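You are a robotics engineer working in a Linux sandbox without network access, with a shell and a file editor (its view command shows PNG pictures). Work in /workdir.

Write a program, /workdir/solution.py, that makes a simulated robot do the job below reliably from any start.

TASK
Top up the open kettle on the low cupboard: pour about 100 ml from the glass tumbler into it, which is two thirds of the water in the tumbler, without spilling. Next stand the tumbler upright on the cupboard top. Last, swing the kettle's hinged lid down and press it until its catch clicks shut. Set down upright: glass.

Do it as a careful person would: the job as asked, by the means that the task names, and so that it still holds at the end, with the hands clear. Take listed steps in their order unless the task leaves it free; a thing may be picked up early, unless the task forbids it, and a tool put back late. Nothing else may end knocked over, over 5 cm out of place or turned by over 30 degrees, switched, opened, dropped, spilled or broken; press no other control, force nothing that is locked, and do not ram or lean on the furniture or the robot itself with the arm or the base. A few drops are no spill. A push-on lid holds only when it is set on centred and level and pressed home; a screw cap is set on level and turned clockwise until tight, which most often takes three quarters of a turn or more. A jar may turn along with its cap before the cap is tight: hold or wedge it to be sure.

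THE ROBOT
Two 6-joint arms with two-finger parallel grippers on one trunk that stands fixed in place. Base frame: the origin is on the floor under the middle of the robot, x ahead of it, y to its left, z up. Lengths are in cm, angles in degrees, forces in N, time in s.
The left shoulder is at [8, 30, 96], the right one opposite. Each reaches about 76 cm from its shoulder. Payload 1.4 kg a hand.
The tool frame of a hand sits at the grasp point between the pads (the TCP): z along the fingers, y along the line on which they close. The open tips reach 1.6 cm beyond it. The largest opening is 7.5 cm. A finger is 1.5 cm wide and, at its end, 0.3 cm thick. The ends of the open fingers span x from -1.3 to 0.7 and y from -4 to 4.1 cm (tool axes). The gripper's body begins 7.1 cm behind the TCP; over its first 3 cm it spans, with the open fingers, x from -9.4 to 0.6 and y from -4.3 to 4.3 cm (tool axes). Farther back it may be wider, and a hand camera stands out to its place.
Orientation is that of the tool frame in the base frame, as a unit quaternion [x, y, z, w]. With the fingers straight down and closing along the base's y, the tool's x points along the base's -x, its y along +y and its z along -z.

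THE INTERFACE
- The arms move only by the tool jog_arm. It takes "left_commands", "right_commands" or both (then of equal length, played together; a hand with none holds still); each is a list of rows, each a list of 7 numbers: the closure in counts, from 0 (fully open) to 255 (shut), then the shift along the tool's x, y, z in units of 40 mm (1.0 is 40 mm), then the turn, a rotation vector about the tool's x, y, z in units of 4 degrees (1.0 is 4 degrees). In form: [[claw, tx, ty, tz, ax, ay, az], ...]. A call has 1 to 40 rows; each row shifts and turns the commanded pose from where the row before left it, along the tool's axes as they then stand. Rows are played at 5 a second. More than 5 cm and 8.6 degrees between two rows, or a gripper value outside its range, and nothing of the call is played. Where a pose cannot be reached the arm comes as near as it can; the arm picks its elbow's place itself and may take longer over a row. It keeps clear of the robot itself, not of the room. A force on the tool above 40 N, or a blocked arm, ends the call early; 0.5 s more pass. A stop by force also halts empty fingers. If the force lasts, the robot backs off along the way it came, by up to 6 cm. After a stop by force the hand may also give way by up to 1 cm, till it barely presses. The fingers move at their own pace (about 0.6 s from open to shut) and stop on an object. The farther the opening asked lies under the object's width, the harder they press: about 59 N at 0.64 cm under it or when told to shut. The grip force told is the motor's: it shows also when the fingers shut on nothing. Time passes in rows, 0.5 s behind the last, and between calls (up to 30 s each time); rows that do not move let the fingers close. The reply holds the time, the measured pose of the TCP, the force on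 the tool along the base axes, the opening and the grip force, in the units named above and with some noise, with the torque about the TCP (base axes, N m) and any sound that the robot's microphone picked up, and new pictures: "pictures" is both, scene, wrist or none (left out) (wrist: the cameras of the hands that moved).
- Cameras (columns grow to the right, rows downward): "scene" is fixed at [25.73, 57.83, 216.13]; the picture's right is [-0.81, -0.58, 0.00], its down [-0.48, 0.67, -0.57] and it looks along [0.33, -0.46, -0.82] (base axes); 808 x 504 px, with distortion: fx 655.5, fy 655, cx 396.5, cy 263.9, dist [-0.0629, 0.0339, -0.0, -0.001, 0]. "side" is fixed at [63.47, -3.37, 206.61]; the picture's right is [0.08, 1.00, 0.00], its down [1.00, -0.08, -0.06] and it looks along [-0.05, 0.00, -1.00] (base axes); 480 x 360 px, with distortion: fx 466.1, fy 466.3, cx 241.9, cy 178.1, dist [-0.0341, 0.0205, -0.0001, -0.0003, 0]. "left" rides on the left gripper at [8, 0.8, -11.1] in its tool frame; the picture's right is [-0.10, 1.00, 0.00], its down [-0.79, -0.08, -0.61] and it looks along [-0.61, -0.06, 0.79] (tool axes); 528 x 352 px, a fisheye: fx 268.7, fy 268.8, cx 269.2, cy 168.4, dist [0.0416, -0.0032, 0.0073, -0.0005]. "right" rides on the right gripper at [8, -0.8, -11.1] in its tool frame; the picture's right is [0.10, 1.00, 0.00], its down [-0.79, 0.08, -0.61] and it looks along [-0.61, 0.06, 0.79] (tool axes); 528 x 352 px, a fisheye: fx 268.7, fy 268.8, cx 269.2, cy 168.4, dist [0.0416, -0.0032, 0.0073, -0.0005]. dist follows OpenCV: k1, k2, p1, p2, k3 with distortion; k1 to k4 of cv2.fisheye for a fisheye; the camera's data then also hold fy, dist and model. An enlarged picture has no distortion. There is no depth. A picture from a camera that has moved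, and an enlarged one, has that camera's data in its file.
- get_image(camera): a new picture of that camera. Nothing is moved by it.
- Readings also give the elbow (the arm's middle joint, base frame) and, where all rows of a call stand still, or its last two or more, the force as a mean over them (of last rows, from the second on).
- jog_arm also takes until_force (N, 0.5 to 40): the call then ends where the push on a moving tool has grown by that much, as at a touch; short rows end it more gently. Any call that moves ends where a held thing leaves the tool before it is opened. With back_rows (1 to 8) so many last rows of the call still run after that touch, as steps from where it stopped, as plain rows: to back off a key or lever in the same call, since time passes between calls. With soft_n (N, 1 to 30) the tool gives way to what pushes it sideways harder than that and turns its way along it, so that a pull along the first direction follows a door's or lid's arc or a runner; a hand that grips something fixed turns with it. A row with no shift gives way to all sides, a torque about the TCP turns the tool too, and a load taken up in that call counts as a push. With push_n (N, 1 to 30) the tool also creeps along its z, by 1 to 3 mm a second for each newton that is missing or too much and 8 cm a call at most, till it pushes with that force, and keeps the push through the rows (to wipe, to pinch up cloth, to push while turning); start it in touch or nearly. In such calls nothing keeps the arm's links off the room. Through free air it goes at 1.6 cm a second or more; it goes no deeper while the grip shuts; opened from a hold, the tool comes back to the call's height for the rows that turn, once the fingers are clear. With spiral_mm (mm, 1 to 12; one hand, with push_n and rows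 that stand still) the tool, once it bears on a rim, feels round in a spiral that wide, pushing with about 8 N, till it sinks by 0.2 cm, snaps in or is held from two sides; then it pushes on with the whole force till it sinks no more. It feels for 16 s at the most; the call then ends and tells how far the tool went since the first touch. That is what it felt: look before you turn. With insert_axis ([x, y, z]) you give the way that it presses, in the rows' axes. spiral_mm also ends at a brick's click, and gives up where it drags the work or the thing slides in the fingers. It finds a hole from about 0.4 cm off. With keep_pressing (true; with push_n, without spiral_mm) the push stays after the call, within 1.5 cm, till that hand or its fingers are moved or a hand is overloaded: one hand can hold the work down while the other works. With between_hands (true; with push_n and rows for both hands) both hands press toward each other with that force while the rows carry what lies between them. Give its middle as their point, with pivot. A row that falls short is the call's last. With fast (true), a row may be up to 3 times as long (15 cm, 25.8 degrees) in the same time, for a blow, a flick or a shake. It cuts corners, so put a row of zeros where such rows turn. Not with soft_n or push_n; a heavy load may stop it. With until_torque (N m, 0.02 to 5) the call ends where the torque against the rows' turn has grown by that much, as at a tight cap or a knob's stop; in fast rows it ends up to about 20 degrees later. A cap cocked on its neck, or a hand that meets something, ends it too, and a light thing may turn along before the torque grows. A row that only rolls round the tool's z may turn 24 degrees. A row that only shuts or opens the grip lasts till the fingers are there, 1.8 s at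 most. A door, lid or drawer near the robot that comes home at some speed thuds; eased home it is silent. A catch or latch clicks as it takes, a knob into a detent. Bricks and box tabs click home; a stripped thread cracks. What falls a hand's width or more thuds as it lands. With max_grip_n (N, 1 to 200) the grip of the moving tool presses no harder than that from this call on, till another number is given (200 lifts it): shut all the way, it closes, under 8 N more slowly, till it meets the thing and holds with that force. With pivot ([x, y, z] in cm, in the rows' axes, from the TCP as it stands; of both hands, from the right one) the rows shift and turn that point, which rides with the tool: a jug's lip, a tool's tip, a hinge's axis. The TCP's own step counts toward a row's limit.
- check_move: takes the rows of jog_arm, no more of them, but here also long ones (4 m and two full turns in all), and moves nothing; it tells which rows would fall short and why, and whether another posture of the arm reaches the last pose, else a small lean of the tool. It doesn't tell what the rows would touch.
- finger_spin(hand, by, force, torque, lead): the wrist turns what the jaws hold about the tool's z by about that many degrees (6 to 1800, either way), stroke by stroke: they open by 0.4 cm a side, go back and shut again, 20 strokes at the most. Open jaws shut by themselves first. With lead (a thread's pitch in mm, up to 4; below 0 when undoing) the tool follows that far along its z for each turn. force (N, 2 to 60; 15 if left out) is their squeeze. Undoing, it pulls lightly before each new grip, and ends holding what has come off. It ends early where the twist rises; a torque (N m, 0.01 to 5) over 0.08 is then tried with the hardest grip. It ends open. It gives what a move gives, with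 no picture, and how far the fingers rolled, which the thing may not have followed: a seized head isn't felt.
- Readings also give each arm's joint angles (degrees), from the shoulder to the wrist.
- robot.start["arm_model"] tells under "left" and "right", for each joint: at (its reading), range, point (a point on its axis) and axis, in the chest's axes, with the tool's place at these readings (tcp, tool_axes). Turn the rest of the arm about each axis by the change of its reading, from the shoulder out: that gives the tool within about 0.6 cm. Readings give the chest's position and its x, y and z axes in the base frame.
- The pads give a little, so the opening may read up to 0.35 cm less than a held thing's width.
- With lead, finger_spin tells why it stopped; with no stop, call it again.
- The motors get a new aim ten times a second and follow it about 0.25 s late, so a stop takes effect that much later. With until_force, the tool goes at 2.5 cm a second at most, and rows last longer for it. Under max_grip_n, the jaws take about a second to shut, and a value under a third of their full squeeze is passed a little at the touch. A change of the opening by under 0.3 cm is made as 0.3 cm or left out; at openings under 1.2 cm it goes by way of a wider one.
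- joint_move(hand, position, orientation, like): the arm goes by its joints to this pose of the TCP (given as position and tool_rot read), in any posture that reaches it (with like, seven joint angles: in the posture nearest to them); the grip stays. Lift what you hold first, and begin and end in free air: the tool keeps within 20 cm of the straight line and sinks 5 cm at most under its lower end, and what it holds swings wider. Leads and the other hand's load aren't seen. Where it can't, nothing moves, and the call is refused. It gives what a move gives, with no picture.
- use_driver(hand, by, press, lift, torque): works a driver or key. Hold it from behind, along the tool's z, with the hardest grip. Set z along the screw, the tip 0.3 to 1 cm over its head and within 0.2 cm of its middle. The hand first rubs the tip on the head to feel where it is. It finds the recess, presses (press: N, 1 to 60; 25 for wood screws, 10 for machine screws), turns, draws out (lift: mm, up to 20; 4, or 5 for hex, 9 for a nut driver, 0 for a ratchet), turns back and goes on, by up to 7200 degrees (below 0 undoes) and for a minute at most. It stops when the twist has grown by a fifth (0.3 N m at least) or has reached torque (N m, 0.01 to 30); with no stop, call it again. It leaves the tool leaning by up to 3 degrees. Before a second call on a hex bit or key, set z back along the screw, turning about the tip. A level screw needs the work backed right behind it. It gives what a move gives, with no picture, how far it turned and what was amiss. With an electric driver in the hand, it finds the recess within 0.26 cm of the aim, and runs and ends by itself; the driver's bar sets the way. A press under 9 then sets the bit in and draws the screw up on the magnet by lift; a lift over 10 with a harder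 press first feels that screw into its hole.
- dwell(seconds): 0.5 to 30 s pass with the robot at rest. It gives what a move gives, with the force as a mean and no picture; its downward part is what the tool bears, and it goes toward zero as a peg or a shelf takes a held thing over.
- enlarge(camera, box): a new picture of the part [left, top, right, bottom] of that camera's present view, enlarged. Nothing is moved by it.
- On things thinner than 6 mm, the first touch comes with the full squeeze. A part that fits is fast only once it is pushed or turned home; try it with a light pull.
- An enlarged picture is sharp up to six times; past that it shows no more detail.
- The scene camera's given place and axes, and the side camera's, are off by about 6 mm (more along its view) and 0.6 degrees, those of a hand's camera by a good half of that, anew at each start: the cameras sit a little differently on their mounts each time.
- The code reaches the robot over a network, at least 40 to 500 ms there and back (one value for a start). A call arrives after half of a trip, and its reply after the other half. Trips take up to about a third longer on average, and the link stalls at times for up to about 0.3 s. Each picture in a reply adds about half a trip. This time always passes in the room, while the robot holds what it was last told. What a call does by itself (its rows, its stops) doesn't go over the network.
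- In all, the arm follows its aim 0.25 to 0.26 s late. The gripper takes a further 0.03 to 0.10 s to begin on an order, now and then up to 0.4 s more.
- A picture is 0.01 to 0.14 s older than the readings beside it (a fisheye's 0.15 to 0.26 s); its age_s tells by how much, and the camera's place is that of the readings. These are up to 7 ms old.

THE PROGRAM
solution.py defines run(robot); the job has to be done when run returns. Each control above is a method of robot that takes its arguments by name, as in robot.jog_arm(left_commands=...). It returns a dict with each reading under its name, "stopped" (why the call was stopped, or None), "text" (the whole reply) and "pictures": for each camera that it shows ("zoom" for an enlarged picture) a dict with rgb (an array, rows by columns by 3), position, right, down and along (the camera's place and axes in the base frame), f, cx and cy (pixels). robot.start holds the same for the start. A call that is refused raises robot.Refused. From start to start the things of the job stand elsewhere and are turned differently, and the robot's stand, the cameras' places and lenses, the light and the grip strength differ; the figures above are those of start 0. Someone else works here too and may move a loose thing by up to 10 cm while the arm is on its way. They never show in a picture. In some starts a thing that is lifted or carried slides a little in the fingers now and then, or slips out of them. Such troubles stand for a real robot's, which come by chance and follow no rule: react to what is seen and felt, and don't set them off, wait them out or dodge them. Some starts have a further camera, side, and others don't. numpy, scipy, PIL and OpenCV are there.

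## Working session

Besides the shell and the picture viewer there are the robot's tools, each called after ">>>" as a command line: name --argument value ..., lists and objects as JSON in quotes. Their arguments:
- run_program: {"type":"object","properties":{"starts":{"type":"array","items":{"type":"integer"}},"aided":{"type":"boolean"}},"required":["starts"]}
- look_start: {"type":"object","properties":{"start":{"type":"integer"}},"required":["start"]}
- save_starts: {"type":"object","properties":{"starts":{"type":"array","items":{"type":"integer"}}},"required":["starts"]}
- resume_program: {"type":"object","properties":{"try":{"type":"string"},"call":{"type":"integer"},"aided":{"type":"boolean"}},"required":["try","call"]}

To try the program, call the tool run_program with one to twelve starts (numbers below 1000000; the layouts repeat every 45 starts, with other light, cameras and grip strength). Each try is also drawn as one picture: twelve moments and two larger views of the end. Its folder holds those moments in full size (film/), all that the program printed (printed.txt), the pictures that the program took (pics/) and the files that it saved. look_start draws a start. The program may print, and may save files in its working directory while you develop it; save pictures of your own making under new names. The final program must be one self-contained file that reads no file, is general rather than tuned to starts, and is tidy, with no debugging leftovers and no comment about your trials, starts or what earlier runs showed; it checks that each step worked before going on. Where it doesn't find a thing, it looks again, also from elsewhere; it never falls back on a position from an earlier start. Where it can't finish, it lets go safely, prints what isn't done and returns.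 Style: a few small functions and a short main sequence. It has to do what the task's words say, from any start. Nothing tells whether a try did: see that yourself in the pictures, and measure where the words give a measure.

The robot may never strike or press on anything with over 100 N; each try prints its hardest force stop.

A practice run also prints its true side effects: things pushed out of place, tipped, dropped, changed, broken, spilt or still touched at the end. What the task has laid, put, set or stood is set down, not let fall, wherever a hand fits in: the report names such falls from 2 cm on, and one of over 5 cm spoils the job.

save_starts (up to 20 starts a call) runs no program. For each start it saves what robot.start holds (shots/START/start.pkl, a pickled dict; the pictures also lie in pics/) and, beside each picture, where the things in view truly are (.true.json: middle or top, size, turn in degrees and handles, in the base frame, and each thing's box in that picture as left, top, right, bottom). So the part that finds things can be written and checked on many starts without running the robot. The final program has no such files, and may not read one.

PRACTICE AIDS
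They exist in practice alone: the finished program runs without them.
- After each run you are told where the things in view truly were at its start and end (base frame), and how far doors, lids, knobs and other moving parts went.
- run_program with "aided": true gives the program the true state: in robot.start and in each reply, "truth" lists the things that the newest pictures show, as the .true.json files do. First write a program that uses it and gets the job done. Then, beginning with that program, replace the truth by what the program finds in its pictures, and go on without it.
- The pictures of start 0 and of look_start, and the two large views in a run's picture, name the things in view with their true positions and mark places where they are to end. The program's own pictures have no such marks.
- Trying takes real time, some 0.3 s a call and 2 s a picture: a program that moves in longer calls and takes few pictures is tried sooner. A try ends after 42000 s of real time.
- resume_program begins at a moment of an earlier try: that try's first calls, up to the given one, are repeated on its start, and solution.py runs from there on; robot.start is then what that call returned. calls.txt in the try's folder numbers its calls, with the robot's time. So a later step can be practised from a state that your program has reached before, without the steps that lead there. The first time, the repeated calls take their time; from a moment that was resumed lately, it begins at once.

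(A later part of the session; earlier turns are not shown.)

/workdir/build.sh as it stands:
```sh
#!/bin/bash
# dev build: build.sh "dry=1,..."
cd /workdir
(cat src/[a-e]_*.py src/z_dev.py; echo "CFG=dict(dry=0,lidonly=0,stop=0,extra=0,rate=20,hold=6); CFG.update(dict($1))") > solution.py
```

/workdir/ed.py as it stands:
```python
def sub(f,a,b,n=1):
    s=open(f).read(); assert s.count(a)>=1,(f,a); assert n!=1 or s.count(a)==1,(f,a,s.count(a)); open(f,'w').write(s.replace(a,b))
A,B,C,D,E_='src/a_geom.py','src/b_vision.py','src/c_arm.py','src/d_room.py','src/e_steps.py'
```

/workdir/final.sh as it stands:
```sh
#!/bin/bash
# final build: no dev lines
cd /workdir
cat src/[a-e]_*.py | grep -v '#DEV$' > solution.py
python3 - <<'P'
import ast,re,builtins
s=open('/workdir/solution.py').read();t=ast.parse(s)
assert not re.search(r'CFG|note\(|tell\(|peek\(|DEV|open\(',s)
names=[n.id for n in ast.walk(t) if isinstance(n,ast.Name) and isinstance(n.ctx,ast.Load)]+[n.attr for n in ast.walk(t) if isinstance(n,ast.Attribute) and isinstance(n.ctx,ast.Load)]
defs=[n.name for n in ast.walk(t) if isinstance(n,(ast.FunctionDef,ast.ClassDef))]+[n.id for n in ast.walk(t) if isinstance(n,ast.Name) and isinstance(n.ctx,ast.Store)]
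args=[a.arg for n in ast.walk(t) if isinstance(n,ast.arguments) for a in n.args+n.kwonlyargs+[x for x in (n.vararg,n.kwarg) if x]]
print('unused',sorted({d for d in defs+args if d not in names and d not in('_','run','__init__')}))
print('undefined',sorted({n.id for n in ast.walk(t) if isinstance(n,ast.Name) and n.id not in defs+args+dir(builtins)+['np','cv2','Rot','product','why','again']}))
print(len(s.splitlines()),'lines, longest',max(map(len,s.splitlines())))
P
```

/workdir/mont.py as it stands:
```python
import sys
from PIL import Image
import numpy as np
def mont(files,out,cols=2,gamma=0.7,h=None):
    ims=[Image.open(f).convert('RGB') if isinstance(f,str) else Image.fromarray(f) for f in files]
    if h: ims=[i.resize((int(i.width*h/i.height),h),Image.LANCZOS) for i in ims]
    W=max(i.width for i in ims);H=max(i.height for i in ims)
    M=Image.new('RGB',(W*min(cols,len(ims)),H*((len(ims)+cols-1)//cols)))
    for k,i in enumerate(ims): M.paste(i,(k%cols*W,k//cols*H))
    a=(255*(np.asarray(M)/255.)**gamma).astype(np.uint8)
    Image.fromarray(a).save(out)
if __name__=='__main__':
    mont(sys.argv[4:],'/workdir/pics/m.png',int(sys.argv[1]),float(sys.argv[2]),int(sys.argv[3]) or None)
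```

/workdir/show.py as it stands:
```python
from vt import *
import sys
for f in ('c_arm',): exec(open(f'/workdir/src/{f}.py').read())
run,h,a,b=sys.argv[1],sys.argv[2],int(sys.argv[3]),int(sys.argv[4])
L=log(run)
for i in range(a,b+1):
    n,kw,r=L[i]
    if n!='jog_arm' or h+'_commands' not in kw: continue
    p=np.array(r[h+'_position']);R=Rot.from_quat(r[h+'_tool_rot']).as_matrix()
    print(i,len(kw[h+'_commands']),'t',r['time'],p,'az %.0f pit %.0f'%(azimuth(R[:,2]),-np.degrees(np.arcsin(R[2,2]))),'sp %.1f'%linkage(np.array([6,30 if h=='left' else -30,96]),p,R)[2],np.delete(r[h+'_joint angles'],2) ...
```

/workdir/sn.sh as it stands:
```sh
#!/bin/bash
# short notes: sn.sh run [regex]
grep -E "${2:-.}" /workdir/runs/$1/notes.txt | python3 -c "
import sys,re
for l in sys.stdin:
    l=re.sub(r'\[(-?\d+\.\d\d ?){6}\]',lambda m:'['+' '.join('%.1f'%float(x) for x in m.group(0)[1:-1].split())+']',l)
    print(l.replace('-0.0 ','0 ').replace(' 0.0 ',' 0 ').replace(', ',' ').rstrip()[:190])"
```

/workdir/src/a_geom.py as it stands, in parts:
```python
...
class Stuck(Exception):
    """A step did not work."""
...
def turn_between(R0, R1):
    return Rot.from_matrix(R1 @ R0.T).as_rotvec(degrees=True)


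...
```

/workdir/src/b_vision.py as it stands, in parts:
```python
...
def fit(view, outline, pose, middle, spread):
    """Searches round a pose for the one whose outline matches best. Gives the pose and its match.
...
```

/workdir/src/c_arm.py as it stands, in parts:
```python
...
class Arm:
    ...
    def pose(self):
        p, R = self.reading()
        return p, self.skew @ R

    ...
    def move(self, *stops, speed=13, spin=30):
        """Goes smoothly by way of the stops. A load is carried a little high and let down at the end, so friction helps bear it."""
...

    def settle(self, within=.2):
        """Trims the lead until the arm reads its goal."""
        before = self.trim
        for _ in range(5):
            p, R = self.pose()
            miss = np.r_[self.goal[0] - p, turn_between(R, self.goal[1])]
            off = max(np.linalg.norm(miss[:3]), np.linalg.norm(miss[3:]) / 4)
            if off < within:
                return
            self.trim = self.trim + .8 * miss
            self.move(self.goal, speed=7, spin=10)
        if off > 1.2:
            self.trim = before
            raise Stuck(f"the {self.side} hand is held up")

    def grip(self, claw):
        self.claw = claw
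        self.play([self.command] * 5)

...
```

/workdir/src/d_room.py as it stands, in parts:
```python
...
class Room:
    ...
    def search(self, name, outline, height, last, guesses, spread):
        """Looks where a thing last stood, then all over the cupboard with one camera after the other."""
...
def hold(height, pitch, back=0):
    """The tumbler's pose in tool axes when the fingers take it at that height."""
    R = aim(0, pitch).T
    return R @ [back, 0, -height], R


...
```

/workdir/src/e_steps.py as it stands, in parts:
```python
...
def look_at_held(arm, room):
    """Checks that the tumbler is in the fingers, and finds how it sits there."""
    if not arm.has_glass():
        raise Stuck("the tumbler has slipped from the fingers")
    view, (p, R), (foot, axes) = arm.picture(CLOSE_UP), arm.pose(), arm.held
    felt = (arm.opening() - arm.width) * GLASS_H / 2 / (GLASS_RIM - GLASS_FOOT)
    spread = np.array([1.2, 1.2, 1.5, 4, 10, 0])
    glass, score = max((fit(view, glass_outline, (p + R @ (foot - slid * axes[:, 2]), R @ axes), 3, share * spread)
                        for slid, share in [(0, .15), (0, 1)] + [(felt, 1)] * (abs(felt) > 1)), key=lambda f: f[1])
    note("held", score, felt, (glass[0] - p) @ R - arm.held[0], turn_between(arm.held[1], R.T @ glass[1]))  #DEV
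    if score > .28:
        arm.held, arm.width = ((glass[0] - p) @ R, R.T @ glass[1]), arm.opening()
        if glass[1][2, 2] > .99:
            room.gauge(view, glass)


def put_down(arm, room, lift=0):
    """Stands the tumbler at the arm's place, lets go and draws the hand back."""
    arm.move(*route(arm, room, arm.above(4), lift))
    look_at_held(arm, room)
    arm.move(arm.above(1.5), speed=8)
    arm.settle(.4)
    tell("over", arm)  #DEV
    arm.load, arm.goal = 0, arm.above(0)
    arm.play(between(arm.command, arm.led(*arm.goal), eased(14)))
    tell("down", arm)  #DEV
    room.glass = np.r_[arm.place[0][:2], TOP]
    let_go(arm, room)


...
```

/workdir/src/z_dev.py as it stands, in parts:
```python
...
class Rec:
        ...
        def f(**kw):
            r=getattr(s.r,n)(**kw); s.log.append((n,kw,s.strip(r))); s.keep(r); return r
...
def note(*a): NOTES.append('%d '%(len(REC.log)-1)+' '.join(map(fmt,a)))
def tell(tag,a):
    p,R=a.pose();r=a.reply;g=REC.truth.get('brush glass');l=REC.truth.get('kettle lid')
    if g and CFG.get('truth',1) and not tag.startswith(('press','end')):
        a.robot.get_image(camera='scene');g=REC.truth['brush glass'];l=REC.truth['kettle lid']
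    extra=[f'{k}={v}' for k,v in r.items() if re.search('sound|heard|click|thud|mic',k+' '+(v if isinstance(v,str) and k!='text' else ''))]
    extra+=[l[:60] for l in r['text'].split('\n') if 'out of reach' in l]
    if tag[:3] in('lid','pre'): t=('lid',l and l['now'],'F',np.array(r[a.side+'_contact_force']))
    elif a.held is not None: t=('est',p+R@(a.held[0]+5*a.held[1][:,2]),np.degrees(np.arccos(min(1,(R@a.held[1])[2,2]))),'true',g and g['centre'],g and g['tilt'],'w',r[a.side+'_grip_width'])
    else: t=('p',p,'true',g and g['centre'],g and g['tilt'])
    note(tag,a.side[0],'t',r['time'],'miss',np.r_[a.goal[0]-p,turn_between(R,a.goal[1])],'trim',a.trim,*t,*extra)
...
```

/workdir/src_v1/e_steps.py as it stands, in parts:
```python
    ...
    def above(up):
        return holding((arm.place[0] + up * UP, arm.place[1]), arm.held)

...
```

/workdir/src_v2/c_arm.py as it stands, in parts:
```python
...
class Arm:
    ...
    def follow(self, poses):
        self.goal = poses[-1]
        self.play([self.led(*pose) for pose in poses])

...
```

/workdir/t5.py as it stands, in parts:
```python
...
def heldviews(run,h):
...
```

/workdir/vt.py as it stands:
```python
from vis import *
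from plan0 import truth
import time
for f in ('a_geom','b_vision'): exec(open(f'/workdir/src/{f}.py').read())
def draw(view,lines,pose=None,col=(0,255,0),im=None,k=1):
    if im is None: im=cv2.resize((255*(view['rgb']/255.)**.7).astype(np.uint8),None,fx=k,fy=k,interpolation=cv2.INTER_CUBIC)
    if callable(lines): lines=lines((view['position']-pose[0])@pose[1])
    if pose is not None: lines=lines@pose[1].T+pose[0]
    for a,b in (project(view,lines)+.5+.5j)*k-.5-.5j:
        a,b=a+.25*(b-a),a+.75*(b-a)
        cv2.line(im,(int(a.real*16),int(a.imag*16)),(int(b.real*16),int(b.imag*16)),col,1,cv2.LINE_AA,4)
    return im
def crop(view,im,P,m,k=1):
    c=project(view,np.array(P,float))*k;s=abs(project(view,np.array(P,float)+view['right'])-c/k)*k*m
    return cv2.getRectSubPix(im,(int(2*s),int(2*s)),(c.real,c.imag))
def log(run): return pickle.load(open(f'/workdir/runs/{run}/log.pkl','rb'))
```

View /workdir/runs/027_start1/film.png

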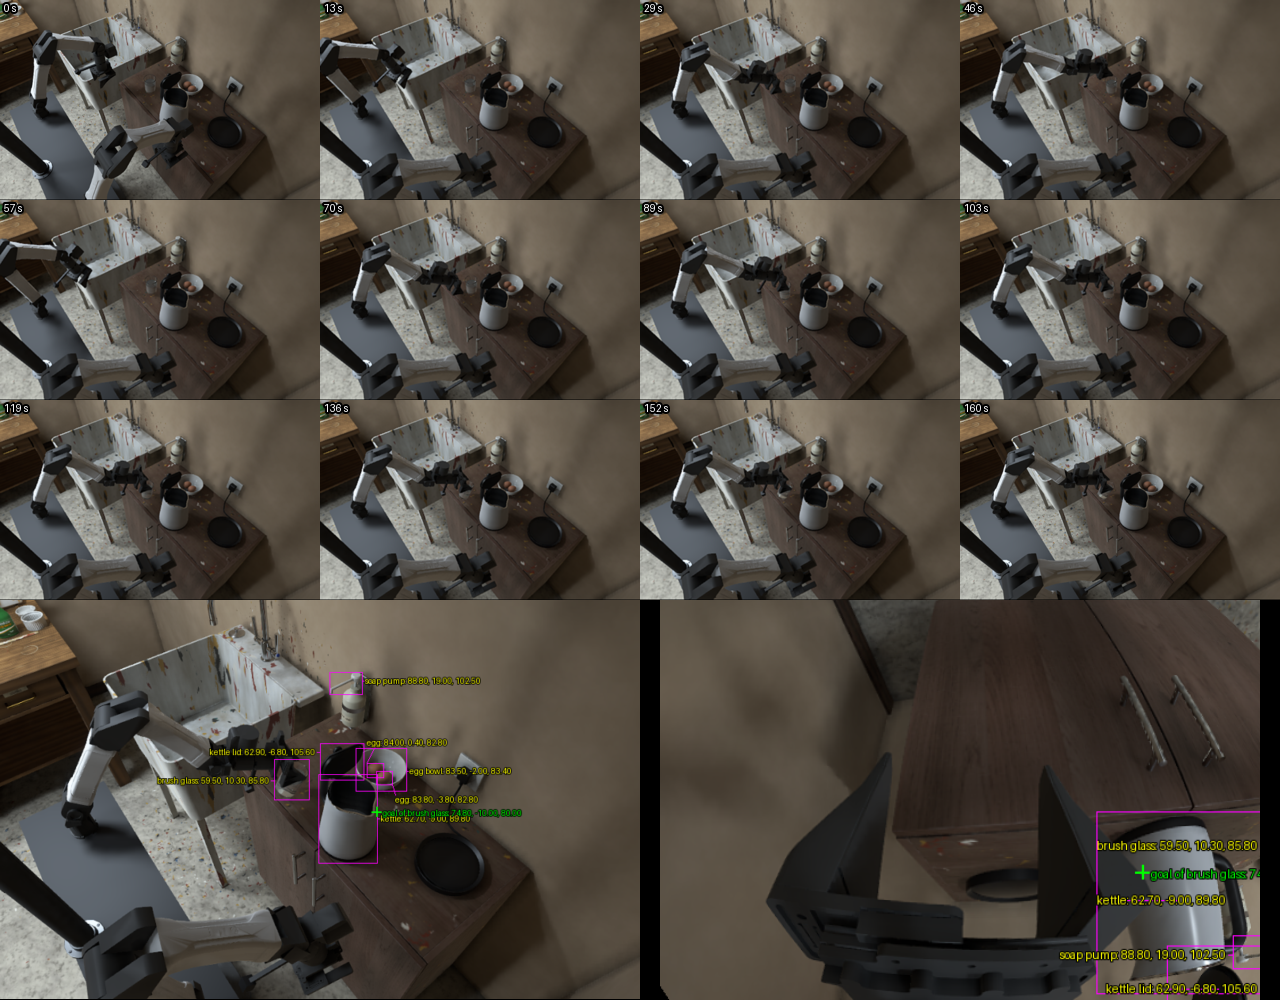

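```bash
cd /workdir && python3 show.py 027_start1 left 24 76 | cut -c1-200; python3 - <<'P'
from vt import *
L=log('027_start1')
for i in (26,27,56,57): print(i,L[i][0],L[i][2]['text'][:700].replace('\n',' | '),'\n')
for i,(n,k,r) in enumerate(L):
    for t in r.get('truth') or []:
        if t['name']=='brush glass' and i>45: print(i,t['centre'],t['tilt'],end='; ')
P
```

```text
24 9 t 37.6 [64.32 12.22 86.71] az -17 pit 28 sp 11.2 [ 17  44  91 -17  90   0] Fz 0.5 w 7.49 0.1  
25 5 t 39.4 [64.39 12.28 86.76] az -17 pit 28 sp 11.2 [ 17  44  91 -17  90   0] Fz 0.4 w 6.65 54.7  
26 21 t 45.8 [62.98  9.94 96.93] az -19 pit 17 sp 12.7 [ 20  31  96 -21  90   0] Fz -0.6 w 0.0 37.9  stopped in row 12 (left hand): the held thing left the tool;
28 5 t 49.0 [62.98  9.94 96.94] az -19 pit 17 sp 12.7 [ 20  31  96 -21  90   0] Fz -0.7 w 7.49 0.1  
29 10 t 51.6 [55.63 12.57 97.31] az -19 pit 18 sp 12.6 [ 20  16 118 -25  90   0] Fz -1.3 w 7.49 0.1  
30 19 t 56.0 [31.29 35.74 88.99] az 12 pit 68 sp 11.0 [-14 -10 135  33  89   2] Fz 0.4 w 7.49 0.1  
34 15 t 64.2 [48.62 16.41 92.54] az -17 pit 45 sp 15.7 [ 18  12 114  10  91   0] Fz -0.1 w 7.49 0.0  
35 2 t 65.2 [49.16 16.26 92.85] az -17 pit 44 sp 15.9 [ 18  12 113   9  90   0] Fz -0.3 w 7.49 0.0  
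36 2 t 66.2 [49.36 16.06 93.01] az -18 pit 43 sp 15.9 [ 18  12 113   9  90   0] Fz -0.6 w 7.49 0.0  
39 12 t 70.4 [57.46 13.44 86.72] az -18 pit 28 sp 12.4 [ 18  32 113 -27  90   0] Fz 0.9 w 7.49 0.2  
40 2 t 71.4 [57.65 13.41 86.97] az -18 pit 27 sp 12.2 [ 18  32 113 -28  90   0] Fz 2.1 w 7.49 0.1  
41 2 t 72.4 [57.42 13.49 86.7 ] az -18 pit 28 sp 12.1 [ 18  32 114 -28  90   0] Fz -1.2 w 7.49 0.1  
44 4 t 74.8 [60.84 12.54 86.89] az -18 pit 27 sp 12.9 [ 18  37 104 -24  90   0] Fz 2.1 w 7.49 0.1  
46 2 t 76.2 [60.85 12.57 86.9 ] az -18 pit 27 sp 12.9 [ 18  37 104 -24  90   0] Fz 0.6 w 7.49 0.1  
47 9 t 78.6 [64.53 11.43 86.85] az -18 pit 27 sp 11.0 [ 18  44  91 -18  90   0] Fz 0.8 w 7.49 0.0  
48 2 t 79.6 [64.58 11.41 86.86] az -18 pit 28 sp 10.7 [ 18  45  90 -16  90  -1] Fz 0.6 w 7.49 0.1  
49 5 t 81.3 [64.62 11.39 86.83] az -18 pit 28 sp 10.7 [ 18  45  89 -16  90  -1] Fz 0.9 w 6.54 55.2  
50 21 t 89.2 [59.37 10.02 91.65] az -20 pit 26 sp 14.1 [ 21  31 103 -18  91  -1] Fz -1.8 w 6.76 54.3  
52 14 t 93.5 [60.67  9.49 91.52] az -20 pit 18 sp 11.4 [ 21  33 106 -32  92  -1] Fz 4.3 w 6.76 55.0  
53 13 t 96.7 [60.64  9.56 91.36] az -20 pit 18 sp 11.0 [ 21  34 107 -33  91  -2] Fz 5.3 w 6.76 54.4  
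54 14 t 100.1 [60.95  9.42 91.1 ] az -20 pit 18 sp 11.2 [ 21  34 106 -33  91  -2] Fz 8.6 w 6.76 54.8  
55 14 t 103.5 [61.05  9.32 90.92] az -20 pit 18 sp 11.2 [ 21  35 105 -32  91  -2] Fz 13.3 w 6.76 55.0  
56 14 t 107.3 [61.35  9.2  91.51] az -20 pit 17 sp 10.9 [ 21  35 105 -34  91  -2] Fz 1.3 w 6.76 54.8  stopped in row 14 (left hand): the arm was blocked; the comm
58 16 t 112.2 [60.37  9.61 91.54] az -20 pit 21 sp 12.5 [ 21  33 104 -26  91  -2] Fz 1.2 w 6.76 54.8  
60 14 t 116.3 [60.33  9.59 91.33] az -19 pit 18 sp 11.0 [ 21  33 108 -34  92  -3] Fz 8.5 w 6.76 54.7  
61 13 t 119.5 [60.42  9.55 91.17] az -19 pit 17 sp 10.6 [ 22  34 108 -35  92  -3] Fz 12.2 w 6.76 54.7  
62 14 t 122.8 [60.68  9.38 90.95] az -19 pit 17 sp 10.5 [ 22  34 108 -36  92  -3] Fz 13.7 w 6.76 54.6  
63 14 t 126.7 [61.2   9.15 91.67] az -19 pit 14 sp 10.1 [ 22  35 107 -38  92  -3] Fz 0.9 w 6.76 54.4  stopped in row 14 (left hand): the arm was blocked; the comm
65 17 t 131.8 [60.43  9.58 91.58] az -19 pit 20 sp 12.1 [ 21  33 105 -28  92  -3] Fz 0.9 w 6.76 55.2  
67 14 t 135.8 [60.48  9.48 91.41] az -19 pit 16 sp 10.3 [ 22  34 109 -37  92  -3] Fz 7.3 w 6.76 54.9  
68 13 t 139.0 [60.55  9.4  91.23] az -19 pit 14 sp 9.7 [ 22  34 110 -40  92  -4] Fz 10.1 w 6.76 55.6  
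69 13 t 142.7 [60.91  9.15 91.64] az -19 pit 13 sp 9.5 [ 22  35 109 -41  92  -4] Fz 0.5 w 6.76 54.4  stopped in row 13 (left hand): the arm was blocked; the comm
71 17 t 147.8 [60.4   9.5  91.47] az -19 pit 18 sp 11.2 [ 22  33 107 -33  93  -4] Fz 2.7 w 6.76 54.6  
73 14 t 151.8 [60.42  9.49 91.26] az -19 pit 15 sp 10.1 [ 22  34 109 -38  93  -4] Fz 7.0 w 6.76 55.1  
74 13 t 155.0 [60.61  9.45 91.02] az -19 pit 15 sp 9.7 [ 22  35 110 -40  93  -4] Fz 10.7 w 6.76 55.3  
75 14 t 158.8 [60.93  9.2  91.41] az -19 pit 13 sp 9.4 [ 22  35 109 -41  92  -4] Fz 1.6 w 6.8 55.1  stopped in row 14 (left hand): the arm was blocked; the comm
26 jog_arm time: 45.8 | left_position: [62.98, 9.94, 96.93] | left_tool_rot: [0.137, 0.793, -0.097, 0.586] | left_contact_force: [0.8, 1.2, -0.6] | left_ft_torque: [0.01, 0.0, -0.01] | left_grip_width: 0.0 | left_gripper_force: 37.9 | left_joint angles: [19.5, 31.4, 0.0, 96.5, -20.8, 90.3, -0.3] | left_elbow: [20.79, 24.69, 118.49] | right_position: [30.74, -35.85, 88.68] | right_tool_rot: [0.127, 0.979, -0.022, 0.158] | right_contact_force: [0.1, 0.4, 0.4] | right_ft_torque: [0.01, 0.04, 0.01] | right_grip_width: 7.49 | right_gripper_force: 0.1 | right_joint angles: [-13.1, -7.5, 0.0, 132.9, 36.2, 90.7, 1.5] | right_elbow: [4.58, -29.7, 122.2] | left joints allow a turn about the tool's z of: [110.0, -120.0] | chest position: [-0.0, -0. 

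27 dwell time: 46.9 | left_position: [62.98, 9.94, 96.93] | left_tool_rot: [0.137, 0.793, -0.097, 0.586] | left_contact_force: [0.5, 0.2, -0.1] | left_mean force: [0.22, 0.03, -0.1] | left_ft_torque: [0.02, 0.0, -0.01] | left_grip_width: 0.0 | left_gripper_force: 37.5 | left_joint angles: [19.5, 31.4, 0.0, 96.5, -20.8, 90.3, -0.3] | left_elbow: [20.79, 24.69, 118.49] | right_position: [30.74, -35.85, 88.69] | right_tool_rot: [0.127, 0.979, -0.022, 0.158] | right_contact_force: [0.4, -0.7, 0.0] | right_mean force: [0.04, 0.08, 0.19] | right_ft_torque: [-0.02, 0.01, 0.01] | right_grip_width: 7.49 | right_gripper_force: 0.0 | right_joint angles: [-13.1, -7.5, 0.0, 132.9, 36.2, 90.7, 1.5] | right_elbow: [4.58, -29.7, 122.2] | chest position: 

56 jog_arm time: 107.3 | left_position: [61.35, 9.2, 91.51] | left_tool_rot: [0.152, 0.788, -0.093, 0.59] | left_contact_force: [-0.4, 1.1, 1.3] | left_ft_torque: [-0.01, -0.02, 0.03] | left_grip_width: 6.76 | left_gripper_force: 54.8 | left_joint angles: [21.0, 35.0, 0.0, 105.4, -33.7, 91.1, -1.7] | left_elbow: [22.01, 23.91, 117.61] | right_position: [30.75, -35.85, 88.69] | right_tool_rot: [0.127, 0.979, -0.022, 0.158] | right_contact_force: [-0.2, -0.2, -0.1] | right_ft_torque: [-0.01, -0.02, 0.02] | right_grip_width: 7.49 | right_gripper_force: 0.0 | right_joint angles: [-13.1, -7.5, 0.0, 132.9, 36.2, 90.7, 1.5] | right_elbow: [4.58, -29.7, 122.2] | left joints allow a turn about the tool's z of: [110.0, -120.0] | chest position: [- 

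57 dwell time: 108.4 | left_position: [61.36, 9.21, 91.53] | left_tool_rot: [0.153, 0.788, -0.093, 0.59] | left_contact_force: [-3.2, 2.1, 1.4] | left_mean force: [-2.63, 1.26, 0.53] | left_ft_torque: [-0.09, -0.11, -0.01] | left_grip_width: 6.76 | left_gripper_force: 55.3 | left_joint angles: [21.0, 35.0, 0.0, 105.4, -33.7, 91.1, -1.7] | left_elbow: [22.01, 23.91, 117.61] | right_position: [30.75, -35.85, 88.69] | right_tool_rot: [0.127, 0.979, -0.022, 0.158] | right_contact_force: [1.0, 0.1, 0.3] | right_mean force: [0.11, 0.09, 0.26] | right_ft_torque: [-0.02, 0.0, 0.02] | right_grip_width: 7.49 | right_gripper_force: 0.0 | right_joint angles: [-13.1, -7.5, 0.0, 132.9, 36.2, 90.7, 1.5] | right_elbow: [4.58, -29.7, 122.2] | chest posit 

46 [64.9, 11.7, 85.0] 0; 47 [64.9, 11.7, 85.0] 0; 48 [64.9, 11.7, 85.0] 0; 49 [64.9, 11.7, 85.0] 0; 50 [59.4, 10.6, 85.1] 2; 51 [59.4, 10.6, 85.1] 2; 52 [61.3, 10.0, 85.1] 2; 53 [61.3, 9.9, 85.1] 2; 54 [61.5, 9.9, 85.0] 1; 55 [61.5, 9.9, 85.1] 1; 56 [61.7, 9.8, 85.1] 2; 57 [61.7, 9.8, 85.1] 2; 58 [60.3, 10.3, 85.3] 6; 59 [60.3, 10.3, 85.3] 6; 60 [60.5, 10.1, 85.2] 5; 61 [60.6, 10.1, 85.3] 5; 62 [60.7, 10.0, 85.3] 7; 63 [61.0, 9.9, 85.4] 10; 64 [61.0, 9.9, 85.4] 10; 65 [59.7, 10.4, 85.6] 15; 66 [59.7, 10.4, 85.6] 15; 67 [59.8, 10.3, 85.6] 16; 68 [59.9, 10.2, 85.6] 17; 69 [60.0, 10.1, 85.7] 18; 70 [60.0, 10.1, 85.7] 18; 71 [59.1, 10.5, 85.7] 22; 72 [59.1, 10.5, 85.7] 22; 73 [59.2, 10.5, 85.7] 23; 74 [59.3, 10.4, 85.7] 24; 75 [59.5, 10.3, 85.8] 26; 76 [59.5, 10.3, 85.8] 26; 
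```

```bash
cd /workdir && ./sn.sh 027_start10 "AGAIN|FAKE|held|open|look right|at r|still|over|down" | cut -c1-150 | sed -n '6,60p'
```

```text
33 open l t 60.90 miss [0.4 -0.3 0.1 -0.3 -0.8 -0.3] trim [0.0 0 0.0 0 0.0 0.0] p [53.91 16.43 85.68] true [53.9 16.5 85.0] 0
40 look right 0.50 [0.20 -0.76 -0.72] [-0.13 3.26]
41 still 0.67 0.69 [-0.01 0.01 0.00]
44 look right 0.44 [0.76 -0.07 0.12] [0.89 -0.48]
45 still 0.68 0.69 [0.02 -0.01 0.00]
49 look right 0.43 [-0.16 -0.06 0.02] [0.57 0.08]
53 at r t 94.30 miss [-0.1 0 -0.2 -0.2 0.2 -0.1] trim [-0.1 -0.1 -0.4 -0.4 -0.2 -0.2] p [54.51 16.08 83.48] true [53.8 16.4 85.0] 0
56 held 0.55 -1.59 [0.28 0.02 -0.58] [0.00 6.21 -0.04]
57 FAKE kettle (4 -4)
59 held 0.54 -0.37 [-0.39 0.01 -0.02] [0.04 -4.75 0.39]
61 look right 0.42 [-3.95 4.86 -0.61] [-1.38 -0.83]
62 held 0.47 0.00 [0.03 -0.06 -0.05] [0.00 -1.09 -0.22]
64 look right 0.35 [-0.03 -0.29 0.02] [0.40 -0.66]
65 held 0.47 0.00 [-0.23 0.02 0.19] [-0.00 -0.94 -0.36]
67 still 0.13 0.67 [-4.03 4.02 0.00]
67 AGAIN the kettle has been moved
69 held 0.51 0.00 [0.08 0.05 0.45] [-0.03 -5.85 0.48]
70 over r t 140.20 miss [0.0 -0.1 -0.2 0.1 0.1 -0.1] trim [0.0 0 0.0 0 0.0 0.0] est [54.55 16.22 86.50] 0.17 true [53.9 16.3 86.8] 1 w 6.37
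71 down r t 143.50 miss [0.2 0.2 0.2 1.0 -0.5 0.1] trim [0.0 0 0.0 0 0.0 0.0] est [54.36 15.99 84.58] 1.11 true [53.8 16.1 85.0] 0 w 6.37
72 open r t 146.10 miss [0.3 0.1 0.2 1.1 -0.5 -0.0] trim [0.0 0 0.0 0 0.0 0.0] p [54.40 16.11 82.88] true [53.8 16.2 85.0] 0
79 look right 0.50 [-0.44 -0.01 -0.43] [0.90 1.35]
80 still 0.68 0.70 [0.01 0.01 0.00]
83 look right 0.43 [0.11 -0.22 -0.11] [0.09 0.96]
84 still 0.69 0.70 [0.00 -0.01 0.00]
86 look right 0.41 [0.29 0.06 -0.02] [-0.06 -0.54]
91 at r t 181.00 miss [-0.1 -0.1 -0.1 -0.5 0 -0.3] trim [-0.1 0 -0.4 -0.1 -0.3 -0.1] p [54.46 15.81 83.39] true [53.8 16.1 85.0] 0
94 AGAIN the right arm fell short (stopped in row 14 (right hand): the held thing left the tool)
95 open r t 190.20 miss [0 0 0 0 0.0 0.0] trim [0.0 0 0.0 0 0.0 0.0] p [50.21 16.30 95.01] true [52.5 16.3 85.0] 0
104 look right 0.54 [-0.42 0.28 -0.07] [-0.27 0.71]
105 still 0.70 0.71 [-0.01 0.01 0.00]
110 look right 0.46 [0.25 -0.41 -0.18] [-0.26 -0.53]
111 still 0.69 0.70 [-0.00 0.01 0.00]
114 look right 0.46 [-0.04 0.01 0.01] [0.10 -0.41]
119 at r t 229.20 miss [-0.1 0 0 -0.2 0 -0.1] trim [-0.1 -0.1 -0.4 -0.5 -0.1 -0.3] p [52.99 15.84 83.25] true [52.4 16.3 85.0] 0
122 held 0.51 0.00 [0.28 -0.02 -0.09] [-0.00 1.41 -0.44]
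125 held 0.48 0.00 [-0.06 -0.01 -0.05] [-0.01 -1.16 -0.13]
127 look right 0.38 [0.21 1.47 -0.51] [0.04 -1.44]
128 held 0.51 0.00 [0.05 -0.06 0.01] [0.00 0.45 -0.09]
130 look right 0.31 [-0.04 0.03 0.16] [-0.13 0.99]
131 held 0.53 0.00 [0.00 0.00 0.01] [-0.00 -0.05 -0.32]
134 still 0.66 0.66 [-0.03 -0.00 0.00]
137 held 0.49 0.00 [-0.07 0.02 -0.00] [-0.00 -0.17 0.09]
139 held 0.46 -0.98 [-0.00 0.13 -0.06] [0.03 0.97 1.80]
140 over r t 290.20 miss [-0.1 -0.2 -0.1 0.2 0.3 -0.6] trim [0.1 0.3 -0.1 -0.2 -0.4 0.7] est [55.71 16.12 86.33] 0.32 true [55.1 16.2 86.7] 1 w 6.42
141 down r t 293.60 miss [0.1 0 0.2 0.7 -0.1 -0.5] trim [0.1 0.3 -0.1 -0.2 -0.4 0.7] est [55.50 15.90 84.48] 0.71 true [54.9 16.0 85.0] 0 w 6.42
142 open r t 296.20 miss [0.1 0 0.2 0.5 -0.1 -0.5] trim [0.1 0.3 -0.1 -0.2 -0.4 0.7] p [55.40 15.84 83.27] true [54.9 16.0 85.0] 0
147 FAKE kettle (4 -4)
151 look right 0.59 [-4.04 4.54 -0.85] [0.19 -1.02]
```

```bash
cd /workdir
cat > t10.py <<'P'
from t5 import *
from mont import mont
def tr(run,h,idx,held):
    V=dict(heldviews(run,h));ims=[]
    for i in idx:
        v=V[i];o=[]
        for s in (-2,0,2,4,6):
            g,sc=fit(v,glass_outline,(held[0]-s*held[1][:,2],held[1]),3+s,[1.2,1.2,1.5,4,10,0]);o.append((sc,s,g))
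        print(run,i,'  '.join('%d:%.2f(%.1f,%.0f)'%(s,sc,-(g[0]-held[0])@held[1][:,2],turn_between(held[1],g[1])[1]) for sc,s,g in o))
        ims.append(draw(v,glass_outline,max(o,key=lambda x:x[0])[2]))
    return ims
print(log('027_start1')[56][2]['stopped']);print(log('027_start1')[26][2]['stopped'])
ims=tr('027_start1','left',[51,59,72],hold(5.5,30))
tr('027_start10','right',[56,59,62,139],hold(3.5,0,.2))
for r,h,p in(('026_start71','left',hold(5.5,30)),('026_start71','right',hold(3.5,0,.2)),('026_start70','right',hold(3.5,0,.2)),('026_start70','left',hold(5.5,30))):
    tr(r,h,[i for i,v in heldviews(r,h)],p)
mont(ims,'pics/m.png',3,1,380)
P
python3 t10.py
```

```text
stopped in row 14 (left hand): the arm was blocked; the commanded pose is now the measured one
stopped in row 12 (left hand): the held thing left the tool; the commanded pose is now the measured one
027_start1 51 -2:0.40(-2.0,-12)  0:0.30(-0.9,3)  2:0.26(3.0,9)  4:0.29(4.0,-8)  6:0.35(4.6,4)
027_start1 59 -2:0.28(-1.3,-2)  0:0.29(-1.2,2)  2:0.23(0.7,9)  4:0.36(4.3,13)  6:0.36(4.3,12)
027_start1 72 -2:0.26(-2.3,-4)  0:0.22(-0.1,2)  2:0.21(0.4,5)  4:0.15(3.4,10)  6:0.21(7.2,5)
027_start10 56 -2:0.54(0.3,6)  0:0.55(0.3,6)  2:0.55(0.3,6)  4:0.28(3.4,9)  6:0.23(6.2,-1)
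027_start10 59 -2:0.54(-0.1,2)  0:0.54(-0.1,1)  2:0.54(-0.1,2)  4:0.29(2.1,-5)  6:0.20(5.6,-1)
027_start10 62 -2:0.47(-0.1,0)  0:0.47(-0.1,0)  2:0.47(-0.1,0)  4:0.21(2.5,1)  6:0.24(4.9,-8)
027_start10 139 -2:0.46(0.2,1)  0:0.46(0.2,2)  2:0.46(0.2,1)  4:0.38(3.8,-4)  6:0.38(3.8,-4)
026_start71 32 -2:0.42(-0.6,5)  0:0.59(0.0,0)  2:0.59(0.0,0)  4:0.41(3.5,-3)  6:0.29(6.6,2)
026_start71 60 -2:0.37(0.2,2)  0:0.37(0.2,3)  2:0.37(0.2,2)  4:0.17(2.4,-4)  6:0.12(4.8,6)
026_start71 63 -2:0.32(0.2,2)  0:0.32(0.2,2)  2:0.32(0.2,2)  4:0.16(2.2,-6)  6:0.14(4.8,0)
026_start71 66 -2:0.32(0.2,2)  0:0.32(0.2,2)  2:0.32(0.2,2)  4:0.15(2.7,-3)  6:0.14(4.7,2)
026_start71 69 -2:0.33(-0.0,-2)  0:0.33(0.2,2)  2:0.33(0.2,2)  4:0.20(2.1,-9)  6:0.18(4.9,-3)
026_start71 74 -2:0.32(0.2,1)  0:0.32(0.2,1)  2:0.32(0.2,2)  4:0.23(2.9,-8)  6:0.13(4.6,1)
026_start71 76 -2:0.24(-1.3,7)  0:0.34(0.2,2)  2:0.34(0.2,2)  4:0.28(3.7,-6)  6:0.23(4.7,-5)
026_start70 56 -2:0.42(0.0,0)  0:0.42(0.0,0)  2:0.42(0.0,0)  4:0.26(2.7,2)  6:0.21(5.7,5)
026_start70 59 -2:0.43(0.0,0)  0:0.43(0.0,0)  2:0.43(0.0,0)  4:0.31(3.5,-3)  6:0.24(4.5,-3)
026_start70 62 -2:0.38(0.0,-1)  0:0.38(0.0,-1)  2:0.38(0.0,-0)  4:0.19(4.4,0)  6:0.20(4.9,-6)
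026_start70 65 -2:0.38(0.0,-1)  0:0.38(0.0,-1)  2:0.38(0.0,-1)  4:0.22(4.5,-1)  6:0.22(4.7,-4)
026_start70 70 -2:0.41(0.0,-3)  0:0.41(0.0,-3)  2:0.41(0.0,-3)  4:0.25(3.1,-7)  6:0.18(6.1,-0)
026_start70 72 -2:0.41(-0.6,-10)  0:0.41(-0.6,-10)  2:0.23(1.0,-1)  4:0.25(3.2,-4)  6:0.18(5.1,3)
026_start70 29 -2:0.35(-0.6,7)  0:0.53(0.1,1)  2:0.53(0.1,1)  4:0.37(3.5,-2)  6:0.26(6.6,3)
```

View /workdir/pics/m.png

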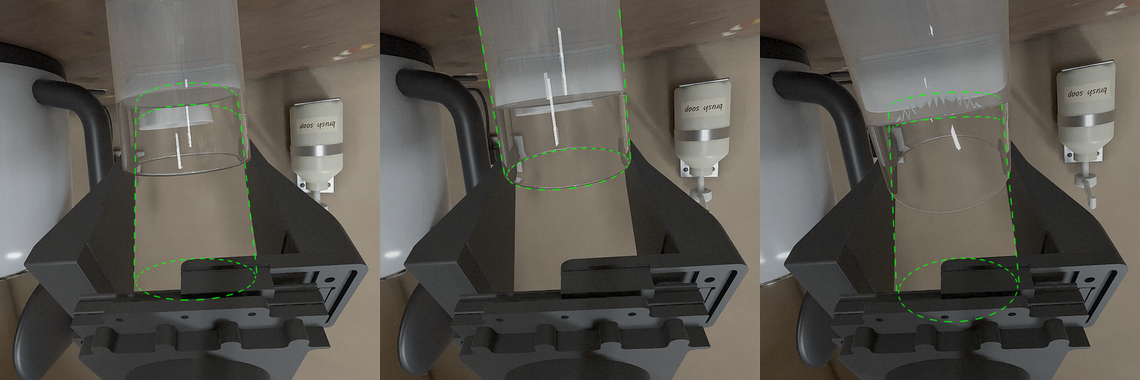

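```bash
cd /workdir && python3 - <<'P'
from vt import *
import glob,os
for d in sorted(glob.glob('runs/02[1-7]_*')):
    try: L=log(os.path.basename(d))
    except Exception as e: continue
    o=''
    for h in('left','right'):
        w=[(r[h+'_grip_width'],r[h+'_gripper_force']) for n,k,r in L if n=='jog_arm' and h+'_commands' in k]
        s=[];last=None
        for a,f in w:
            if 5<a<7.2:
                if last is None or abs(a-last)>.015: s.append('%.2f'%a+('(%.0fN)'%f if last is None else ''))
                last=a
            else:
                if last: s.append('|')
                last=None
        o+=' '+h[0]+': '+' '.join(s)
    print(d[5:],o)
P
```

```text
021_start14  l: 6.66(57N) | r: 6.36(58N) | 6.36(57N) | 6.39(57N) | 6.36(58N) |
021_start24  l: 6.62(52N) 6.55 | 6.55(53N) | r: 6.48(53N) 6.77 6.73 6.66
021_start6  l: 6.60(55N) 6.56 | r: 6.43(55N) |
024_start14  l: 6.69(57N) | r: 6.36(57N) |
024_start2  l: 6.57(58N) | r: 6.47(58N) |
024_start24  l: 6.62(53N) 6.59 | r: 6.48(53N) 6.44 6.37 |
025_start16  l: 6.59(58N) 6.53 | r: 6.46(58N) 6.43 |
025_start19  l: 6.55(50N) | r: 6.47(50N) 6.41 6.36 |
025_start23  l: 6.60(54N) | r: 6.41(54N) 6.38 |
025_start3  l:  r: 6.50(57N) 6.48 |
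025_start4  l:  r: 6.40(54N) |
025_start8  l: 6.58(56N) | r: 6.50(56N) 6.47 |
026_start52  l: 6.55(58N) | r: 6.38(58N) 6.35 6.33 |
026_start65  l: 6.55(58N) | r: 6.41(57N) 6.36 6.32 |
026_start68  l: 6.58(54N) | r: 6.41(54N) 6.38 |
026_start70  l: 6.67(60N) | r: 6.45(60N) 6.42 6.38 6.35 6.30 |
026_start71  l: 6.63(51N) | r: 6.51(52N) 6.48 |
026_start76  l: 6.68(52N) 6.66 | r: 6.43(52N) 6.38 6.36 |
027_start0  l: 6.61(59N) | r: 6.45(59N) 6.40 6.38 6.34 |
027_start1  l: 6.65(55N) | 6.54(55N) 6.76 6.80 r: 
027_start10  l: 6.55(60N) | r: 6.53(60N) 6.40 6.37 | 6.45(60N) | 6.50(60N) 6.42 |
027_start9  l: 6.67(50N) | r: 6.55(49N) | 6.53(50N) |
```

```bash
cd /workdir && python3 - <<'P'
import glob,re,numpy as np
A=[]
for d in sorted(glob.glob('runs/02[4-7]_*')):
    for l in open(d+'/notes.txt'):
        m=re.search(r'^\d+ (\w+) (\w) t \S+ miss \[(.*?)\] trim \[(.*?)\]',l)
        if m and m.group(1) in('at','rdy','over','lid0'):
            mi,t=(np.array(m.group(k).split(),float) for k in(3,4)); A.append((np.linalg.norm(t[:3]),np.linalg.norm(mi[:3]),np.linalg.norm(t[3:]),m.group(1),m.group(2),d[5:]))
A.sort(reverse=True)
print(len(A)); [print('%.2f miss %.2f rot %.1f'%a[:3],*a[3:]) for a in A[:10]]
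print('max miss',max(a[1] for a in A))
P
```

```text
132
1.89 miss 0.17 rot 2.2 lid0 r 026_start68
1.84 miss 0.22 rot 2.2 lid0 r 026_start71
1.42 miss 0.14 rot 2.1 lid0 r 025_start4
1.08 miss 0.20 rot 1.4 lid0 r 025_start19
0.92 miss 0.49 rot 1.3 lid0 r 025_start8
0.78 miss 0.47 rot 0.8 at r 025_start16
0.52 miss 0.06 rot 0.6 at r 026_start70
0.49 miss 0.33 rot 1.5 rdy r 025_start19
0.49 miss 0.26 rot 1.5 rdy r 025_start19
0.48 miss 0.16 rot 0.4 at r 027_start9
max miss 0.4867237409455183
```

```bash
cd /workdir && cat > /tmp/e.py <<'P'
import sys; sys.path.insert(0,'/workdir')
from ed import *
s=open(C).read()
a=s.index('    def settle(self'); b=s.index('    def grip(self')
s=s[:a]+'''    def settle(self, within=.2):
        """Trims the lead until the arm reads its goal, unless the hand does not follow."""
        before, offs, follows = self.trim, [], True
        while follows and len(offs) < 5:
            p, R = self.pose()
            miss = np.r_[self.goal[0] - p, turn_between(R, self.goal[1])]
            offs.append(max(np.linalg.norm(miss[:3]), np.linalg.norm(miss[3:]) / 4))
            if offs[-1] < within:
                return
            if follows := np.linalg.norm((self.trim - before)[:3]) < 1.8 + 2 * (offs[0] - offs[-1]):
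                self.trim = self.trim + .8 * miss
                self.move(self.goal, speed=7, spin=10)
        note("unsettled", np.array(offs), self.trim - before)  #DEV
        if not follows or offs[-1] > 1.2:
            self.trim = before
            raise Stuck(f"the {self.side} hand is held up")

'''+s[b:]
open(C,'w').write(s)
sub(E_,'''    glass, score = max((fit(view, glass_outline, (p + R @ (foot - slid * axes[:, 2]), R @ axes), 3, share * spread)
                        for slid, share in [(0, .15), (0, 1)] + [(felt, 1)] * (abs(felt) > 1)), key=lambda f: f[1])
''','''    guesses = [(felt, 1), (felt + 2, 1)] if felt > 1 else [(0, .15), (0, 1)]
    glass, score = max((fit(view, glass_outline, (p + R @ (foot - slid * axes[:, 2]), R @ axes), 3 + slid, share * spread)
                        for slid, share in guesses), key=lambda f: f[1])
''')
sub(E_,'    if score > .28:','    if score > .28 or felt > 1:')
sub(E_,'''    """Checks that the tumbler is in the fingers, and finds how it sits there."""''','''    """Checks that the tumbler is in the fingers and finds how it sits there. As it tapers, a slide widens the grip."""''')
sub(E_,'''    arm.settle(.4)
    tell("over", arm)  #DEV
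    arm.load, arm.goal = 0, arm.above(0)
''','''    try:
        arm.settle(.4)
        tell("over", arm)  #DEV
        arm.load, arm.goal = 0, arm.above(0)
    except Stuck:       # it hangs lower than it seemed, and stands already
        note("STANDS")  #DEV
        arm.load, arm.goal = 0, arm.pose()
''')
P
python3 /tmp/e.py && ./final.sh && sed -n 25,80p src/e_steps.py
```

```text
unused []
undefined []
853 lines, longest 144

def take(arm, room, low):
    """Grips the tumbler, low and level or from above."""
    place, pitch = close_in(arm, room, low)
    for held in [hold(grip_height(pitch, low), pitch)] + [hold(LOW_GRIP, 0, .2)] * low:
        arm.move(holding(place, held), speed=5, spin=20)
        arm.settle()
    tell("at", arm)  #DEV
    arm.grip(255)
    if not arm.has_glass():
        raise Stuck("the fingers missed the tumbler")
    arm.held, arm.place, arm.width, arm.trim = held, place, arm.opening(), np.zeros(6)
    arm.load = GLASS_WEIGHT + water_ml(room.level) / 100


def look_at_held(arm, room):
    """Checks that the tumbler is in the fingers and finds how it sits there. As it tapers, a slide widens the grip."""
    if not arm.has_glass():
        raise Stuck("the tumbler has slipped from the fingers")
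    view, (p, R), (foot, axes) = arm.picture(CLOSE_UP), arm.pose(), arm.held
    felt = (arm.opening() - arm.width) * GLASS_H / 2 / (GLASS_RIM - GLASS_FOOT)
    spread = np.array([1.2, 1.2, 1.5, 4, 10, 0])
    guesses = [(felt, 1), (felt + 2, 1)] if felt > 1 else [(0, .15), (0, 1)]
    glass, score = max((fit(view, glass_outline, (p + R @ (foot - slid * axes[:, 2]), R @ axes), 3 + slid, share * spread)
                        for slid, share in guesses), key=lambda f: f[1])
    note("held", score, felt, (glass[0] - p) @ R - arm.held[0], turn_between(arm.held[1], R.T @ glass[1]))  #DEV
    if score > .28 or felt > 1:
        arm.held, arm.width = ((glass[0] - p) @ R, R.T @ glass[1]), arm.opening()
        if glass[1][2, 2] > .99:
            room.gauge(view, glass)


def put_down(arm, room, lift=0):
    """Stands the tumbler at the arm's place, lets go and draws the hand back."""
    arm.move(*route(arm, room, arm.above(4), lift))
    look_at_held(arm, room)
    arm.move(arm.above(1.5), speed=8)
    try:
        arm.settle(.4)
        tell("over", arm)  #DEV
        arm.load, arm.goal = 0, arm.above(0)
    except Stuck:       # it hangs lower than it seemed, and stands already
        note("STANDS")  #DEV
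        arm.load, arm.goal = 0, arm.pose()
    arm.play(between(arm.command, arm.led(*arm.goal), eased(14)))
    tell("down", arm)  #DEV
    room.glass = np.r_[arm.place[0][:2], TOP]
    let_go(arm, room)


def let_go(arm, room):
    """Opens the hand, backs it straight off and brings it to rest."""
    arm.load, arm.held = 0, None
    arm.grip(0)
    tell("open", arm)  #DEV
    p, R = arm.goal
```

```bash
cd /workdir && ./build.sh "stop=0,dry=0,lidonly=0,peek=0,truth=0" && python3 -c "import solution"
```

```text
(no output)
```

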